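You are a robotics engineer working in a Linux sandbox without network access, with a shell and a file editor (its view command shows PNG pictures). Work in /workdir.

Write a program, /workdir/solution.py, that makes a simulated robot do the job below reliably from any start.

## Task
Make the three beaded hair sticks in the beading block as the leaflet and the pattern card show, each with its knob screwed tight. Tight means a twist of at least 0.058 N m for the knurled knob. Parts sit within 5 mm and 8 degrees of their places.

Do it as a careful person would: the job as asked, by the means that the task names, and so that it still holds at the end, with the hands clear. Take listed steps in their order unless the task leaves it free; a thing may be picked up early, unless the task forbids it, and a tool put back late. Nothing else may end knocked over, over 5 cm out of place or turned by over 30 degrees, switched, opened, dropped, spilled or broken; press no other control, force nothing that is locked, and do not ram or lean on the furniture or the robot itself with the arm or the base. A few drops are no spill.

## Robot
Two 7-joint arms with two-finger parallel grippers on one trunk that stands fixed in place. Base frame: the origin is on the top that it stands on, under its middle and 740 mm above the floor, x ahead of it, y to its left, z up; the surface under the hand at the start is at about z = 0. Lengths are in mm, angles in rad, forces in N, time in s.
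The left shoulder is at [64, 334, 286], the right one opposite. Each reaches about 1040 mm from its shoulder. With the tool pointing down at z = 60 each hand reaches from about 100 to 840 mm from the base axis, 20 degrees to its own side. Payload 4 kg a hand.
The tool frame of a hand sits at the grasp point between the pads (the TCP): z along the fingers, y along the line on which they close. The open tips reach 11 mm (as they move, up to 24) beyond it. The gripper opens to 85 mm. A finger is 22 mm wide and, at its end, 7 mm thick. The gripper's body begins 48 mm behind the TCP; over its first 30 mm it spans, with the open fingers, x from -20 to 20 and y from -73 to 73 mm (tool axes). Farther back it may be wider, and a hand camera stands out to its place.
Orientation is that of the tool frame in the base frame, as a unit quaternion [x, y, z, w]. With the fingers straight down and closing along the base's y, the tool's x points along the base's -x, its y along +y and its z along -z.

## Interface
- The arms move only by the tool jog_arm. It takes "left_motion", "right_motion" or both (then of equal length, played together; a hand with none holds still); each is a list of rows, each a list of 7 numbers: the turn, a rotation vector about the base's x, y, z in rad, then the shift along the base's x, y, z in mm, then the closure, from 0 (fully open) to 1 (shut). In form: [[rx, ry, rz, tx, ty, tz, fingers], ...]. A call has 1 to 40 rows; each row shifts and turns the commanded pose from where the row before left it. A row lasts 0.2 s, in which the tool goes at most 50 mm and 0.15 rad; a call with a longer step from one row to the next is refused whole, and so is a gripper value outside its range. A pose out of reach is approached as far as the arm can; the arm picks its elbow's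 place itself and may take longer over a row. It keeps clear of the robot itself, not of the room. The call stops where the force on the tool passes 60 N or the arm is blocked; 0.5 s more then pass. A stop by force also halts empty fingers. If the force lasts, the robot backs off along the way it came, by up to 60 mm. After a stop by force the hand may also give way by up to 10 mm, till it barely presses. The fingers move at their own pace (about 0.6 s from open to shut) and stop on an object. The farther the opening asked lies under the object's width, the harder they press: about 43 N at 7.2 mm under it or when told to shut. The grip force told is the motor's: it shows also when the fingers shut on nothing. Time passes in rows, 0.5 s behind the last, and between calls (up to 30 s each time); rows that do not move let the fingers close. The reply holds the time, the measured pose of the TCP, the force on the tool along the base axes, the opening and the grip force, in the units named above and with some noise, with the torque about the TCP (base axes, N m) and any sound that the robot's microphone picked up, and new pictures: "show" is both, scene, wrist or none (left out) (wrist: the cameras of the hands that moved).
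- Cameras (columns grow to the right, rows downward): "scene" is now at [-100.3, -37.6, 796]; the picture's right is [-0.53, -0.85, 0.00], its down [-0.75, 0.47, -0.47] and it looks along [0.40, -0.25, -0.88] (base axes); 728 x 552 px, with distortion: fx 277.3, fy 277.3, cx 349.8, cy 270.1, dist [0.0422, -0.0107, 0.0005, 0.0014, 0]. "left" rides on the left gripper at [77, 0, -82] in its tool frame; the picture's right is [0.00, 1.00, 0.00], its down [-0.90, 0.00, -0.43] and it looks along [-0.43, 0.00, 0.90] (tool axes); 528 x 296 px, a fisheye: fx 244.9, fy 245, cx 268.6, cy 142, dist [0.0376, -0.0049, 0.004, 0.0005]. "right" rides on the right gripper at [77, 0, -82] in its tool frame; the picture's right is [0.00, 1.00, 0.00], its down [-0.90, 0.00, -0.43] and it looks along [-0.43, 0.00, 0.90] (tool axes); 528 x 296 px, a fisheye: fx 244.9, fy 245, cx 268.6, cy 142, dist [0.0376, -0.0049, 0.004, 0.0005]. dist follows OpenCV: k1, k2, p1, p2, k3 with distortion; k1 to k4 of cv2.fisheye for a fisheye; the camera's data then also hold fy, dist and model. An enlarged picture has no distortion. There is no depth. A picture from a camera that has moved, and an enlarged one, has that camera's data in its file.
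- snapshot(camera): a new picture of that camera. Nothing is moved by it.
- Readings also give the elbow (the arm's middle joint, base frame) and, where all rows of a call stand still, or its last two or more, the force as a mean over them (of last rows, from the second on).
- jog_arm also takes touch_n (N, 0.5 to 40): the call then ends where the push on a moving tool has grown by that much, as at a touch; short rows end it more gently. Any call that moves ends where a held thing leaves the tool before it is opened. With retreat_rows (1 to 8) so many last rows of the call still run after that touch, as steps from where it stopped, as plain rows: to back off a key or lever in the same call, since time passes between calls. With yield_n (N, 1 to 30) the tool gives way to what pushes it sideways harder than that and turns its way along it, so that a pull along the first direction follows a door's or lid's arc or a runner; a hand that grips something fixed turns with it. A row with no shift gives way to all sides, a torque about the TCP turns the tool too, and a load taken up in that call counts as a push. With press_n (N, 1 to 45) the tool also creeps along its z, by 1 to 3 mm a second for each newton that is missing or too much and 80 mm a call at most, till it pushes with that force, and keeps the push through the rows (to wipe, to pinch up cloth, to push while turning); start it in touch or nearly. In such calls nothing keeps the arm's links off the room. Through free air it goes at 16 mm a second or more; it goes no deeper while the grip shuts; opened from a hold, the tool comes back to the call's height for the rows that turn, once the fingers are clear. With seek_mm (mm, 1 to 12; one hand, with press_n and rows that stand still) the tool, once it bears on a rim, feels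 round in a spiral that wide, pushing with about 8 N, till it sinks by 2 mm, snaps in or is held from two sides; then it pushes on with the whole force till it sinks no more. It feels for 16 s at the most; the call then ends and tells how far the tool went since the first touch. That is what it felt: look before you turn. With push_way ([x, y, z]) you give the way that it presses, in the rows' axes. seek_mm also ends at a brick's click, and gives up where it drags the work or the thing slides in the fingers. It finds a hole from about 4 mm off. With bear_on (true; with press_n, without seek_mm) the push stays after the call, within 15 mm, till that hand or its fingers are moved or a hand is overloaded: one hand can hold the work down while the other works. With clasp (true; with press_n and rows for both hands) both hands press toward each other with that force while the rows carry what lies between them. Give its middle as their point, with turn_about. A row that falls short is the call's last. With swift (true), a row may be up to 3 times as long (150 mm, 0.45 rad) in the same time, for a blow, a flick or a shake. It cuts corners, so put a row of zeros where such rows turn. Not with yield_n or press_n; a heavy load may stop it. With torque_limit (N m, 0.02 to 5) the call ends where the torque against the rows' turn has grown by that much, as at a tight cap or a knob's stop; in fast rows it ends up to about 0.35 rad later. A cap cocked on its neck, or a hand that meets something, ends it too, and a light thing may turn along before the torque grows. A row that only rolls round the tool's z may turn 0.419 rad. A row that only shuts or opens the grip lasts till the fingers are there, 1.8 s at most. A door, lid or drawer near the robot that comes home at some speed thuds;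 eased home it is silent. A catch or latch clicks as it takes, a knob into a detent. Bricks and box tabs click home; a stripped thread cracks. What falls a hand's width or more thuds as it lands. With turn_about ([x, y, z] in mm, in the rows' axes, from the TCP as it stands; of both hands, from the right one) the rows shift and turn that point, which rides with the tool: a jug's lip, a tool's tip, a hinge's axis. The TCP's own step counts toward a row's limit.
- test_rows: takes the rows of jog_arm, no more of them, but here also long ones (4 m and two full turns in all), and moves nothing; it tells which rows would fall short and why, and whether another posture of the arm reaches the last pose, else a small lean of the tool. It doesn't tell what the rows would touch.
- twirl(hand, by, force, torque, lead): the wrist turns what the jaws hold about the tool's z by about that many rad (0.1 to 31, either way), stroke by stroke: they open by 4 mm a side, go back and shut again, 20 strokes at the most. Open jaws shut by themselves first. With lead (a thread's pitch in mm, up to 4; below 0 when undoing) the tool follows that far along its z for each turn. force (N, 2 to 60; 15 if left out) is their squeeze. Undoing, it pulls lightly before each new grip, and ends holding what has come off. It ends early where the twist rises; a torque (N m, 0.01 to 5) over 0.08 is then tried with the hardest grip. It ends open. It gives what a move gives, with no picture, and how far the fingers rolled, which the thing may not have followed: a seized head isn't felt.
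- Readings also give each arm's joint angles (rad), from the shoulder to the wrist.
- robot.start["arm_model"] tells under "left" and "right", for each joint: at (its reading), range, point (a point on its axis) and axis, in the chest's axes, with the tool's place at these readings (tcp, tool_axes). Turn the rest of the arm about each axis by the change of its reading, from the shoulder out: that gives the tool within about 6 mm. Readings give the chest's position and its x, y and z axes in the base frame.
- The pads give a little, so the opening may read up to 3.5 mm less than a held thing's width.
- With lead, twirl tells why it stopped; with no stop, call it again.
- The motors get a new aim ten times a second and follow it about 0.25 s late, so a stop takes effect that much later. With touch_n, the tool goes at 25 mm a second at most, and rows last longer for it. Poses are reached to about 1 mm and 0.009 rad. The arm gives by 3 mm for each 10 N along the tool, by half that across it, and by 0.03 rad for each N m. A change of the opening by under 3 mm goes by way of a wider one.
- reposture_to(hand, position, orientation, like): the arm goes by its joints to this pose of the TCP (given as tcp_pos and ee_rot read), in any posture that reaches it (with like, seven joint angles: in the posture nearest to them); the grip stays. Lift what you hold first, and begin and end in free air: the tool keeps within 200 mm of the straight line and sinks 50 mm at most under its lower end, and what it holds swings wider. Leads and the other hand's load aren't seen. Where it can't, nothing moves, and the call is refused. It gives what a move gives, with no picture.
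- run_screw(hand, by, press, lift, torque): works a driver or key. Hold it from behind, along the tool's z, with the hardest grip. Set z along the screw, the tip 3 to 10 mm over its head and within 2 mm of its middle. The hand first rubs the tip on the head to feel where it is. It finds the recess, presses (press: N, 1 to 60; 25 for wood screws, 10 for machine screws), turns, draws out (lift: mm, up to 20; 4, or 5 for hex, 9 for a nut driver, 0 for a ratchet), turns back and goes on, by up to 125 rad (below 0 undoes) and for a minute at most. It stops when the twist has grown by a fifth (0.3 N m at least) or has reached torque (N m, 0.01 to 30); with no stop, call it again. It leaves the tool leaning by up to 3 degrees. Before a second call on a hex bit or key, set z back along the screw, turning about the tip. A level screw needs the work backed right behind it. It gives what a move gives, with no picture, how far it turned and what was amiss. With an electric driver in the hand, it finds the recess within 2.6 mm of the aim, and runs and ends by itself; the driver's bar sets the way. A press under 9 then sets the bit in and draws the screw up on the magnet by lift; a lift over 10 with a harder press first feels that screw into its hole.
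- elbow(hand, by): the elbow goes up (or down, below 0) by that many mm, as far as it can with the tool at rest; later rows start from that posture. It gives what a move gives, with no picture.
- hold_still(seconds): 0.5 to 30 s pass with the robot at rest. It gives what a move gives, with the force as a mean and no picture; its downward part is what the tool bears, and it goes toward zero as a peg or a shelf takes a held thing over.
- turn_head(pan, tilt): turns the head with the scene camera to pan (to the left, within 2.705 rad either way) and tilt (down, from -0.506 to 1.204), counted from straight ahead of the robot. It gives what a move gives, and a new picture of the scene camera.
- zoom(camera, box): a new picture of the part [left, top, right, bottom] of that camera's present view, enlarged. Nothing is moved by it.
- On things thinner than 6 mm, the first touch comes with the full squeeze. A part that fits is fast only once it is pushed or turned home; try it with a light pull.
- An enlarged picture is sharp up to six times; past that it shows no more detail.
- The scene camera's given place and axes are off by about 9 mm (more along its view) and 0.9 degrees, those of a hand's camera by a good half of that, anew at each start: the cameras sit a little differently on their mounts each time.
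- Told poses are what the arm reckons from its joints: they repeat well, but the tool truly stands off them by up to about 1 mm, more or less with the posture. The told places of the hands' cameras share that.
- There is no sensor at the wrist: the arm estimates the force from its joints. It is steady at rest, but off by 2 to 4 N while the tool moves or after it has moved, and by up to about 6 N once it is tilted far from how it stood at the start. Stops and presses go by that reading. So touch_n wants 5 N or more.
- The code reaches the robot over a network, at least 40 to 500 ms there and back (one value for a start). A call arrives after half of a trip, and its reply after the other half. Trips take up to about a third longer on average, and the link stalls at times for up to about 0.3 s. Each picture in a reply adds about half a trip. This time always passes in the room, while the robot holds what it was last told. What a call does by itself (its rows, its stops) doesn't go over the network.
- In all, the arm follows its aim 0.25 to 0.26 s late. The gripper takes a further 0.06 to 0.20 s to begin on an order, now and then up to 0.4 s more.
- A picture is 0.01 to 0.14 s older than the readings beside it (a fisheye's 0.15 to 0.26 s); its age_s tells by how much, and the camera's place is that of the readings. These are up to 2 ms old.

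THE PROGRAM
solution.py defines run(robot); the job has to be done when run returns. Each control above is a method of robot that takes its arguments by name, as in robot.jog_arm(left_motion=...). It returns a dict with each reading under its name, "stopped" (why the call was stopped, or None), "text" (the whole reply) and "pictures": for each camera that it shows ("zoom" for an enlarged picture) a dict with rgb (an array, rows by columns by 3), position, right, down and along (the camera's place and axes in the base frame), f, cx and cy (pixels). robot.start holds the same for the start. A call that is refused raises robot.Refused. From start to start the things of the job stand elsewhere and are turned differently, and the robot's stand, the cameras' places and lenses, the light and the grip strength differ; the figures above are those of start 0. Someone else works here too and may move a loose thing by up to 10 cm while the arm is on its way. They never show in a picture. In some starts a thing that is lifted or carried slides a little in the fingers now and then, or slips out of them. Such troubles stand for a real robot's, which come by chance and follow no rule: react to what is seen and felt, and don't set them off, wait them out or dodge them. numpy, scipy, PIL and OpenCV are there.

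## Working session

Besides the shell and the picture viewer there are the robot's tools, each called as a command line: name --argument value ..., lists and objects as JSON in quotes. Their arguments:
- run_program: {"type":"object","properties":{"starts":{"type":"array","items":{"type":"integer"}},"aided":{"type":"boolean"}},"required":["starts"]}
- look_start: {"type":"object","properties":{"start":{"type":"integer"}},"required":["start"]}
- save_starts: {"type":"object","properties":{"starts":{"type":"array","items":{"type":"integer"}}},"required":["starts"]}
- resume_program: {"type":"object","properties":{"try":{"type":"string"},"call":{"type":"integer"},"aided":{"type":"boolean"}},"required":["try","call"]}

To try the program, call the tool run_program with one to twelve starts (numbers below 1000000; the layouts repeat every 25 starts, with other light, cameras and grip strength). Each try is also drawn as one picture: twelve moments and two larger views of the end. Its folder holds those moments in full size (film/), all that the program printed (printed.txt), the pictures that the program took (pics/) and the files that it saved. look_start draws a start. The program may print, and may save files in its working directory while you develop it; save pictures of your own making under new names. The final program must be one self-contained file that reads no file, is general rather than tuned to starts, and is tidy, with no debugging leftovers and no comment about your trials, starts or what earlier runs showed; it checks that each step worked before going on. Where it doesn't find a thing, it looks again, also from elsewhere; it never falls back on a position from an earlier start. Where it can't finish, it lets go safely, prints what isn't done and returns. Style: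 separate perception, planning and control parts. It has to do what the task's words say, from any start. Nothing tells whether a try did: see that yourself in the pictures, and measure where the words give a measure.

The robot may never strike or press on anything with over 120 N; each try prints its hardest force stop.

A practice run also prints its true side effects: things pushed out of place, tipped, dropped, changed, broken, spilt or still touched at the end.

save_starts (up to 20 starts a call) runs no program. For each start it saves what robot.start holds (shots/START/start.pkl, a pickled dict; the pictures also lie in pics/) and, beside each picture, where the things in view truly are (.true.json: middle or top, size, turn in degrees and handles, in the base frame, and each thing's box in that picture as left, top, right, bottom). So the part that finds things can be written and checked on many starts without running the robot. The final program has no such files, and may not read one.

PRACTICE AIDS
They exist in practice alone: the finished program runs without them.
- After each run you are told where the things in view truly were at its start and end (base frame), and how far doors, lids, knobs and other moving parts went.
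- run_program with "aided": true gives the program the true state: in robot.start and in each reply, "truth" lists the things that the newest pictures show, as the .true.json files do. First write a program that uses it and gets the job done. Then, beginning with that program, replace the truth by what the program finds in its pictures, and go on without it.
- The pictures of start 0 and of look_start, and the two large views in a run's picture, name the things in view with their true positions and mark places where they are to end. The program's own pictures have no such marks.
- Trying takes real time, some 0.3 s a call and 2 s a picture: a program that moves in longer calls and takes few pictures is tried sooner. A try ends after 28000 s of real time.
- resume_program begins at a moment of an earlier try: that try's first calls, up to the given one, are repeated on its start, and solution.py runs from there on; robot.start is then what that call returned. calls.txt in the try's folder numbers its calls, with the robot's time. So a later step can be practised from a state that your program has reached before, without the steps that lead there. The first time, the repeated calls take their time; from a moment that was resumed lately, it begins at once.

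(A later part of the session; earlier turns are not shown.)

```bash
cd /workdir; cat dev/w_log.py dev/mock.py dev/t_gap.py dev/pp.py dev/t_lie.py; sed -n 1,80p dev/lib.py
```

```text
# ---------------- DEV WRAPPER ----------------
import pickle, traceback, sys, builtins, time
np.set_printoptions(precision=1, suppress=True, linewidth=200)
_LOG = []
def log(*a):
    with open("log.txt", "a") as f:
        builtins.print(*a, file=f)
def print(*a):
    builtins.print(*a); log("PRINT", *a)
def _uv(P):
    P = np.array(P, float); return np.round([(P[0] - P[1]) * .5 ** .5, (P[0] + P[1]) * .5 ** .5, P[2]], 1)
class Proxy:
    def __init__(self, robot):
        self._r, self.start, self.Refused, self.n, self.cpu, self.truth, self.t = robot, robot.start, robot.Refused, 0, time.process_time(), None, 0
    def __getattr__(self, name):
        f = getattr(self._r, name)
        def call(**k):
            think = time.process_time() - self.cpu
            fr = sys._getframe(1); chain = []
            while fr and len(chain) < 9:
                if fr.f_code.co_name not in ("call", "<genexpr>", "<listcomp>", "<module>", "jog", "_picture", "enlarge", "_enter", "swing", "can_go"): chain.append(fr.f_code.co_name)
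                fr = fr.f_back
            chain = "<".join(chain[:chain.index("persist")] if "persist" in chain else chain)
            side = k.get("hand") or k.get("camera") or ("left" if "left_motion" in k else "right")
            brief = {a: (len(b) if a.endswith("motion") else b) for a, b in k.items() if a not in ("position", "orientation", "like", "hand", "camera")}
            try:
                r = f(**k)
            except self.Refused as e:
                log("   REFUSED", name, side, chain, _uv(k["position"]) if "position" in k else "", np.round(k.get("like", []), 2).tolist(), e); self.cpu = time.process_time(); raise
            self.n += 1; self.t = r.get("t", self.t)
            if r.get("truth"): self.truth = r["truth"]
            s = f"{self.n:4d} t={self.t:6.1f} cpu={think:4.1f} {name[:5]} {side[0]} {list(brief.values())}"
            if f"{side}_tcp_pos" in r and name != "test_rows":
                s += f" {_uv(r[side + '_tcp_pos'])} o={r[side + '_opening']} g={r[side + '_grasp_force']:.0f} F={np.array(r[side + '_ft_force'])}"
                if name == "reposture_to": s += f" q={np.round(r[side + '_joint angles'], 2).tolist()} dq={np.abs(np.array(r[side + '_joint angles']) - k['like']).max():.2f}"
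            if name == "test_rows" and "short" in r["text"]: s += " " + r["text"][:200]
            if r.get("stopped"): s += " STOP " + r["stopped"][:60]
            for line in r["text"].split("\n"):
                if "sound" in line.lower() or "rolled" in line: s += " | " + line[:100]
            log(s, chain); self.cpu = time.process_time()
            return r
        return call
def state_of(job):
    st = job.station; b = st.bench
    def part(p): return (p.colour, p.place.tolist(), p.votes)
    return dict(block=b.block.tolist(), stacks=[(s.hole.tolist(), s.wanted, bool(s.standing), s.beads, bool(s.capped), bool(s.tight)) for s in b.stacks],
                boards=[(x.pose.tolist(), int(x.width)) for x in b.boards],
                mat=b.mat and b.mat.pose.tolist(),
                parts=[part(p) for p in b.parts], sticks=[(s.pose.tolist(), s.seen_from.tolist()) for s in b.sticks],
                cradle=[(c.pose.tolist(), c.half.tolist(), c.pad) for c in b.cradle],
                seats=[st.left.seat.tolist(), st.right.seat.tolist()], joints=[st.left.joints.tolist(), st.right.joints.tolist()],
                openings=[st.left.opening, st.right.opening], call=st.robot.n)
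def bench_of(d):
    A = np.array
    return Bench(A(d["block"]), [Stack(A(s[0]), tuple(s[1]), *s[2:]) for s in d["stacks"]], [Board(A(x[0]), x[1]) for x in d["boards"]],
                 Mat(A(d["mat"])) if d["mat"] and len(d["mat"]) == 4 else None, [Part(c, A(p), v) for c, p, v in d["parts"]],
                 [Stick(A(p), A(e)) for p, e in d["sticks"]], [Box(A(p), h, pad) for p, h, pad in d["cradle"]])
def save_state(job):
    import json
    if job.station.bench is not None:
        with open("states.jsonl", "a") as f: f.write(json.dumps(state_of(job)) + "\n")
def traced(name, show):
    f = globals()[name]
    def g(*a, **k):
        r = f(*a, **k)
        try: log("      *", name, show(r, *a, **k))
        except Exception as e: log("      *", name, "??", e)
        return r
    globals()[name] = g
def _true(P, name=""):
    T = [t for t in (JOB.station.robot.truth or []) if name in t["name"]]
    if not T: return ""
    t = min(T, key=lambda t: norm(np.array(t["centre"]) - P))
    return f"TRUE {t['name']} {_uv(t['centre'])} tilt {t.get('tilt')} yaw {t.get('yaw')}"
def _fit(f): return f"q={f.quality:.2f} at={_uv(f.place)} axis={np.round(f.pose[:3, 2], 2).tolist()}"
def _held(f): return f"q={f.quality:.2f} at={f.place} axis={np.round(f.pose[:3, 2], 3).tolist()}"
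traced("measure_part", lambda r, p, *a: (p.colour, _uv(p.place), r and (r[0], _fit(r[1])), _true(p.place)))
traced("measure_held", lambda r, s, e, *a: (e[:3, 3], _held(r), _uv(carry(a[0], r.place)), _true(carry(a[0], r.place))))
traced("measure_held_stick", lambda r, e, *a: (e[:3, 3], np.round(e[:3, 2], 3).tolist(), _held(r), _uv(carry(a[0] @ r.pose, (0, 0, -22))), _true(carry(a[0], r.place), "stick")))
traced("measure_tip", lambda r, v, h, b: None if r is None else (_uv(r), _uv(r - h), _true(h, "stick")))
traced("measure_stick", lambda r, s, *a: (_uv(s.pose[:3, 3]), None if r is None else (_uv(r[:3, 3]), np.round(r[:3, 2], 3).tolist()), _true(s.pose[:3, 3], "stick")))
traced("is_shown", lambda r, f, c, v: (r, c, round(float(sweep(f.shape, f.pose, v, 1).quality), 2), colour_at(v, f.place, 6), _uv(f.place), _true(f.place)))
traced("calibrate", lambda r, v, h, d: (len(v), None if r is None else [_uv(x).tolist() for x in carry(r, HOLES)], v and v[0].seat[:3, 3]))
_persist = persist
def persist(station, step, tries):
    log("==== STEP", getattr(step, "func", step).__name__, [_uv(a.hole) for a in getattr(step, "args", [])], "t", station.robot.t)
    r = _persist(station, step, tries)
    save_state(JOB)
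    STEPS.append(1)
    if len(STEPS) == STOP_AFTER: raise Trouble("dev stop")
    return r
STEPS, STOP_AFTER = [], 0
_Job = Job
def Job(robot):
    global JOB
    JOB = _Job(robot); return JOB
_run = run
def guarded(f, robot):
    try: f(Proxy(robot))
    except Exception:
        log(traceback.format_exc()); builtins.print(traceback.format_exc()[-700:])
def run(robot): guarded(_run, robot)
exec(open('/workdir/dev/lib.py').read())
import types, traceback
class Refused(Exception): pass
class MockRobot:
    Refused=Refused
    def __init__(s):
        s.start=dict(START0); s.arm={k:Arm(START0,k) for k in('left','right')}; s.fine={k:Arm(START0,k) for k in('left','right')}
        for a in s.fine.values(): a.SWIVELS=np.arange(-1.5,1.5,.02)[:,None]
        s.q={k:np.array(START0['arm_model'][k]['at']) for k in s.arm}; s.pose={k:s.arm[k].place(s.q[k])[2][0] for k in s.arm}; s.open={k:85. for k in s.arm}; s.t=0; s.notes=[]
        s.start.update(s.reply()); s.start['pictures']={k:pic(f'/workdir/start0/pics/000_{k}') for k in s.arm}
        for k in s.arm:
            c=s.pose[k]@frame((77,0,-82),(0,1,0),(-.43,0,.9)); s.start['pictures'][k].update(position=c[:3,3],right=c[:3,0],along=c[:3,2])
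    def reply(s):
        r={'stopped':None,'t':s.t}
        for k in s.arm: r.update({k+'_ee_rot':Rotation.from_matrix(s.pose[k][:3,:3]).as_quat(),k+'_tcp_pos':s.pose[k][:3,3].copy(),k+'_joint angles':s.q[k].copy(),k+'_opening':s.open[k],k+'_ft_force':np.zeros(3),k+'_grasp_force':25})
        return r
    def follow(s,k,rows):
        p,q,P=s.pose[k],s.q[k],[]
        for r in rows:
            g=moved(p,r[3:6],r[:3]); P+=between(p,g,40,.3); p=g
        a=s.fine[k]; J=a.postures(np.array(P)); ok=True
        for i in range(len(P)):
            c=J[:,i]; d=np.sum((c-q)**2,1)+1e3*(a.slack(c).min(1)<0); q2=c[np.argmin(d)]; ok&=d.min()<4; q=q2
        return p,q,ok
    def jog_arm(s,left_motion=None,right_motion=None,**o):
        k='left' if left_motion else 'right'; rows=np.array(left_motion or right_motion); assert len(rows)<=40
        assert norm(rows[:,3:6],axis=1).max()<=50 and (norm(rows[:,:3],axis=1).max()<=.15 or np.abs(rows[:,:2]).max()<1e-6)
        s.pose[k],s.q[k],ok=s.follow(k,rows); s.open[k]=85*(1-rows[-1,6]) if rows[-1,6]<1 else s.width[k]; s.t+=.2*len(rows)+.8
        if not ok: s.notes.append('jog limit '+k)
        return s.reply()
    def test_rows(s,left_motion=None,right_motion=None):
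        return {'text':'ok' if s.follow('left' if left_motion else 'right',np.array(left_motion or right_motion))[2] else 'short'}
    def reposture_to(s,hand,position,orientation,like):
        s.t+=1.5+3*np.abs(np.array(like)-s.q[hand]).max(); s.q[hand]=np.array(like); p=np.eye(4); p[:3,:3]=Rotation.from_quat(orientation).as_matrix(); p[:3,3]=position; s.pose[hand]=p; return s.reply()
    def hold_still(s,seconds): return s.reply()
    def twirl(s,**k): s.open['right']=21; return {**s.reply(),'stopped':'twist'}
    width={'left':12,'right':14}
def load_bench(s):
    d=pickle.load(open(f'/workdir/dev/bench{s}.pkl','rb'))
    b=Bench(d['block'],[Stack(*x) for x in d['stacks']],[Board(*x) for x in d['boards']],Mat(d['mat']),[Part(*x) for x in d['parts'] if x[2]>2 or (x[0]=='brass' and x[2]>1)],[Stick(*x) for x in d['sticks']])
    b.cradle=[x.cradle() for x in b.sticks]; return b
TRUE={}
def true_fit(part,mat):
    if part not in TRUE:
        z=MAT_HEIGHT*(mat.inside(part.place)>0); sh=part.shape; rng=np.random.default_rng(int(part.place[0]*10))
        lying=rng.random()<LYING and part.votes<100
        TRUE[part]=Fit(sh,frame(at_height(part.place,z+sh.width/2),UP,heading(rng.random()*6.28)) if lying else frame(at_height(part.place,z+sh.height/2),heading(rng.random()*6.28)),1,1)
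    return TRUE[part]
LYING=0
def measure_part(part,views,mat): return part.colour,true_fit(part,mat)
def measure_stick(st,views): return frame(W(191.5,min((-32,-80,-128),key=lambda v:abs(v-uv(st.pose[:3,3])[1])),20),UP,W(1,0,0))
def measure_held(shape,e,tool,view): return Fit(shape,e,1,1)
def measure_held_stick(e,tool,views): return Fit(STICK,e,1,1)
def measure_tip(view,hole,bare): return at_height(hole,tip_height(hole))+(3,-3,0)
Hand._picture=lambda s,*a,**k: types.SimpleNamespace(told=s.pose@CAMERA_MOUNT,eye=(s.pose@CAMERA_MOUNT)[:3,3])
Hand.enlarge=lambda s,*a: s._picture()
Hand.look=lambda s: s._picture()
Survey.note_parts_around=lambda *a:None
Threading.is_on_top=lambda *a:True
def locate(shape,guesses,views,reach): return Fit(shape,guesses[0][0],1,1)
def is_shown(*a): return True
def _grip(s,least,most): s.robot.width[s.side]=most; s.jog([[0,0,0,0,0,0,1]]); return True
Hand.grip=_grip
_reach=Station.reach; TRACE=[]
def reach(s,hand,plans,stage=0,but=None):
    t=time.time(); t0=s.robot.t; who=sys._getframe(1).f_code.co_name
    try: p=_reach(s,hand,plans,stage,but)
    except Blocked: TRACE.append(f'{who}:BLOCKED[{time.time()-t:.1f}]'); raise
    e=p.way[-1] if who!='insert' else p.way[2]; pl=s.planner(hand,but)
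    lean=math.degrees(math.atan2(e[2,0],-e[2,2])); face=math.degrees(wrap(azimuth(e[:3,0]*math.cos(deg(lean))+e[:3,2]*math.sin(deg(lean)))-azimuth(s.bench.block[:3,0])))
    TRACE.append(f'{who}:f{face:.0f} l{lean:.0f} c{p.cost:.0f} g{pl.hand_gap(e,p.opening):.0f} z{e[2,3]:.0f} {s.robot.t-t0:.0f}s'+(f' [cpu{time.time()-t:.1f}]' if time.time()-t>1.5 else ''))
    return p
Station.reach=reach
_persist=persist
def persist(station,step,tries):
    TRACE.clear(); name=getattr(step,'func',step).__name__; st=getattr(step,'args',[None])[0]; t0=station.robot.t; tag=''
    if name in('add_bead','add_knob'):
        c=st.wanted[st.beads] if name=='add_bead' else 'brass'; p=max([p for p in station.bench.parts if p.colour==c],key=lambda p:p.votes); tag=f'{c}@{uv(p.place)[:2].round().astype(int).tolist()}'
    try: return _persist(station,step,tries)
    finally:
        if VERBOSE or any('BLOCKED' in x for x in TRACE) or station.robot.notes: print(f'  {name} {st and round(uv(st.hole)[0])} {tag} {station.robot.t-t0:.0f}s |',' | '.join(TRACE),set(station.robot.notes) or '')
        station.robot.notes.clear()
VERBOSE=True
def simulate(b):
    robot=MockRobot(); job=Job(robot); job.station.bench=b
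    def run():
        for h in(job.station.left,job.station.right): h.glide(moved(h.aim,40*UP)); job.survey.rest(h)
        list(job.survey.visit(job.station.left,Survey.HOLE_STATIONS['left'][-1:]))
    job.survey.run=run
    try: job.build()
    except Trouble as e: print('GAVE UP',e)
    job.clear_away(); return job
if __name__=='__main__':
    VERBOSE=sys.argv[1]=='v'
    for s in map(int,sys.argv[2:]):
        t=time.time(); print('== layout',s); job=simulate(load_bench(s)); print('   sim',round(job.station.robot.t),'cpu',round(time.time()-t))
_p=open('/workdir/dev/pp.py').read(); exec(_p[:_p.index("if __name__")])
ims=[]
for run in['030_start0','030_start9','030_start12','026_start1','026_start17','026_start9']:
    S=shots(run); st=states(run)[-1]; b=bench_of(st); N=[n for n in S if 'find_knob' in S[n][2]]
    for n,m in zip(N[::2],N[1::2]):
        V=[vw(run,S,n),vw(run,S,m)]
        stack=min(b.stacks,key=lambda s:norm(V[1].project(s.tip)-V[1].size/2)); stack.beads=4
        guesses=[(frame(at_height(stack.hole,stack.seat+7.5+gap)),LEVEL+sliding(UP)) for gap in np.linspace(0,4.2,4)]
        f=locate(KNOB,guesses,V,10); axis=unit(f.place-at_height(stack.hole,40))
        f2=refine(KNOB,frame(f.place,z=axis),V,LEVEL+sliding(UP))
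        sh=KIT[stack.wanted[-1]]
        G=[(frame(f2.place-axis*(7.5+gap+sh.height/2),heading(spin),axis),LEVEL+sliding(UP)+turning(UP)*(not sh.is_round)) for gap in(0,2,4) for spin in np.arange(0,sh.pitch-.1,.2)]
        g=locate(sh,G,V,1)
        d=f2.place-g.place
        print(run[4:],n,'pre ' if 'run_down' in S[n][2] else 'post',stack.wanted[-1],'abs',round(f.place[2]-173.5,1),round(f2.place[2]-173.5,1),'rel',round(d@axis-7.5-sh.height/2,1),'off',round(norm(np.cross(d,axis)),1),'q',round(f2.quality,2),round(g.quality,2))
        ims.append(show(V[1],[f2,g],mm=20,out=200,text=str(n)))
sheet(ims[:21],7)
"""pp.py RUN CALL... : sheet of the pictures taken at these calls"""
exec(open('/workdir/dev/lib.py').read())
import re
def shots(run):
    F=sorted(glob.glob(f'/workdir/runs/{run}/pics/*.png'),key=lambda f:int(f.split('/')[-1].split('_')[0]))[3:]; k=0; out={}
    for line in open(f'/workdir/runs/{run}/log.txt'):
        m=re.match(r'\s*(\d+) t=\s*([\d.]+) cpu=\s*[\d.]+ (\w+) (\w) (.*)',line)
        if m and m.group(3) in('snaps','zoom'): out[int(m.group(1))]=(F[k],m.group(4),m.group(5)); k+=1
    return out
def vw(run,S,n): return view(S[n][0],np.array(states(run)[-1]['seats'][S[n][1]=='r']))
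if __name__=='__main__':
    run=sys.argv[1]; S=shots(run); ims=[]
    for a in sys.argv[2:]:
        lo,hi=(map(int,a.split('-')) if '-' in a else (int(a),int(a)))
        for n in S:
            if lo<=n<=hi:
                im=cv2.imread(S[n][0]); im=cv2.resize(im,None,fx=260/im.shape[0],fy=260/im.shape[0])[:,:260] if im.shape[0]==im.shape[1] else cv2.resize(im,(260,146))
                cv2.putText(im,str(n),(3,13),0,.45,(0,0,255),1); ims.append(im)
    sheet(ims,min(5,len(ims)))
_m=open('/workdir/dev/t_feas.py').read(); exec(_m[:_m.rindex("if __name__")])
def fetch(s,colour,where,pose=None,beads=2):
    job,b=setup(s,beads); part=min(b.parts,key=lambda p:apart(p.place,W(*where,0))); b.parts=[p for p in b.parts if p is part or p.colour!=part.colour]
    if pose is not None: TRUE[part]=Fit(part.shape,pose,1,1)
    TRACE.clear(); t=time.time()
    try: job.supply.fetch(part.colour); r='ok'
    except Trouble as e: r=e
    print(s,part.colour,r,round(time.time()-t),' | '.join(TRACE),flush=True)
if __name__=='__main__':
    for a in(0,.1,-.15): fetch(0,'yellow',(579,-64),frame(W(579,-64,7.8),UP,W(math.cos(a),math.sin(a),0)))
    fetch(2,'brass',(518,149),beads=4)
    for a in(0,.52,1.04): fetch(9,'teal',(397,-89),frame(W(397,-89,7),heading(a)))
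    for a in(.35,.7): fetch(0,'yellow',(580,-64),frame(W(580,-64,6),heading(a)))
    fetch(10,'teal',(340,-135),frame(W(340,-135,7),heading(1.04)))
import glob, json, pickle, os, time, sys
src=''.join(open(f).read() for f in sorted(glob.glob('/workdir/dev/src/*.py')))
exec(compile(src,'sol','exec'))
np.set_printoptions(precision=2,suppress=True,linewidth=200)
K2=.5**.5
def W(u,v,z): return np.array([(u+v)*K2,(v-u)*K2,z])
def uv(P):
    P=np.array(P,float); return np.stack([(P[...,0]-P[...,1])*K2,(P[...,0]+P[...,1])*K2,P[...,2]],-1)
def pic(f):
    f=f[:-4] if f.endswith('.png') else f
    d=json.load(open(f+'.json')); d['rgb']=cv2.imread(f+'.png')[...,::-1].copy(); return d
def view(f,seat=None):
    v=View(pic(f),np.eye(4) if seat is None else seat); v.name=f.split('/')[-1]; return v
SEAT0=moved(np.eye(4),(-1.7,-2.33,3.49),np.array([-.26,-.46,-.32])/100)
def img(v): return np.clip(v.rgb[...,::-1]*255,0,255).astype(np.uint8).copy()
def draw(im,v,fit,col=(0,0,255),s=1):
    m,sp,w=fit.shape.edges(fit.pose,v.eye)
    for a,b in zip(v.project(m-sp/2),v.project(m+sp/2)):
        cv2.line(im,tuple((((a+.5)*s-.5)*16).astype(int)),tuple((((b+.5)*s-.5)*16).astype(int)),col,1,cv2.LINE_AA,4)
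    return im
def crop(im,v,P,mm=16,out=300):
    c=v.project(P); h=mm*v.scale(np.array(P,float)); k=out/(2*h)
    return cv2.warpAffine(im,np.array([[k,0,out/2-k*c[0]],[0,k,out/2-k*c[1]]]),(out,out),flags=cv2.INTER_CUBIC)
def show(v,fits,P=None,mm=16,out=300,text=''):
    P=fits[0].place if P is None else P
    o=crop(img(v),v,P,mm,out); c=v.project(P); k=out/(2*mm*v.scale(np.array(P,float)))
    for fit,col in zip(fits,[(0,0,255),(255,0,0),(0,200,0)]):
        m,sp,w=fit.shape.edges(fit.pose,v.eye)
        for a,b in zip(v.project(m-sp/3),v.project(m+sp/3)):
            cv2.line(o,tuple((((a-c)*k+out/2)*16).astype(int)),tuple((((b-c)*k+out/2)*16).astype(int)),col,1,cv2.LINE_AA,4)
    cv2.putText(o,text,(3,13),0,.42,(0,0,0),3); cv2.putText(o,text,(3,13),0,.42,(255,255,255),1)
    return o
def sheet(ims,cols=6,f='/workdir/dev/m.png'):
    H=max(i.shape[0] for i in ims); Wd=max(i.shape[1] for i in ims)
    ims=[np.pad(i,((0,H-i.shape[0]),(0,Wd-i.shape[1]),(0,0))) for i in ims]; ims+=[ims[0]*0]*(-len(ims)%cols)
    cv2.imwrite(f,np.vstack([np.hstack(ims[k:k+cols]) for k in range(0,len(ims),cols)]))
def to8(rgb): return np.clip(rgb[...,::-1]*255,0,255).astype(np.uint8).copy()
def truths(s):
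    out={}
    for f in glob.glob(f'/workdir/shots/{s}/pics/*.true.json'):
        for t in json.load(open(f))['things']: out[tuple(t['centre'])]=t
    return list(out.values())
def data(s):
    F=sorted(glob.glob(f'/workdir/runs/019_start{s}/pics/*.png')); c=pickle.load(open(f'/workdir/dev/cal{s}.pkl','rb')); seat=c['seat']
    return [view(f,seat['s' if i in(2,3) else 'l' if i==0 or i>=26 else 'r']) for i,f in enumerate(F)],c['hr']
_w=open('/workdir/dev/w_log.py').read(); exec(_w[_w.index('def bench_of'):_w.index('def save_state')])
def states(run): return [json.loads(l) for l in open(f'/workdir/runs/{run}/states.jsonl')]
def survey_views(run):
    seats={'left':np.eye(4),'right':np.eye(4)}; out=[]; side='right'
    for f in sorted(glob.glob(f'/workdir/runs/{run}/pics/*.png'))[3:]:
        k=f[:-4].split('_')[-1]; side=side if k=='zoom' else k
        out.append(view(f,seats[side])); out[-1].side=side
    R=[v for v in out if v.side=='right']; L=[v for v in out if v.side=='left']
    wide=[v for v in R[:15] if v.fisheye]; b=calibrate(wide+R[15:20],find_block(wide[-1],W(430,-40,0),170),20)
    if L: calibrate(L[:5],b,.7)
    return dict(board=R[:3],table=R[3:15],calr=R[15:20],stick=L[:1],call=L[1:5],seats=seats,block=b)
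exec(open('/workdir/dev/start0.py').read())
SURVEYS={**{s:f'021_start{s}' for s in range(4)},**{s:f'022_start{s}' for s in range(4,12)}}
```

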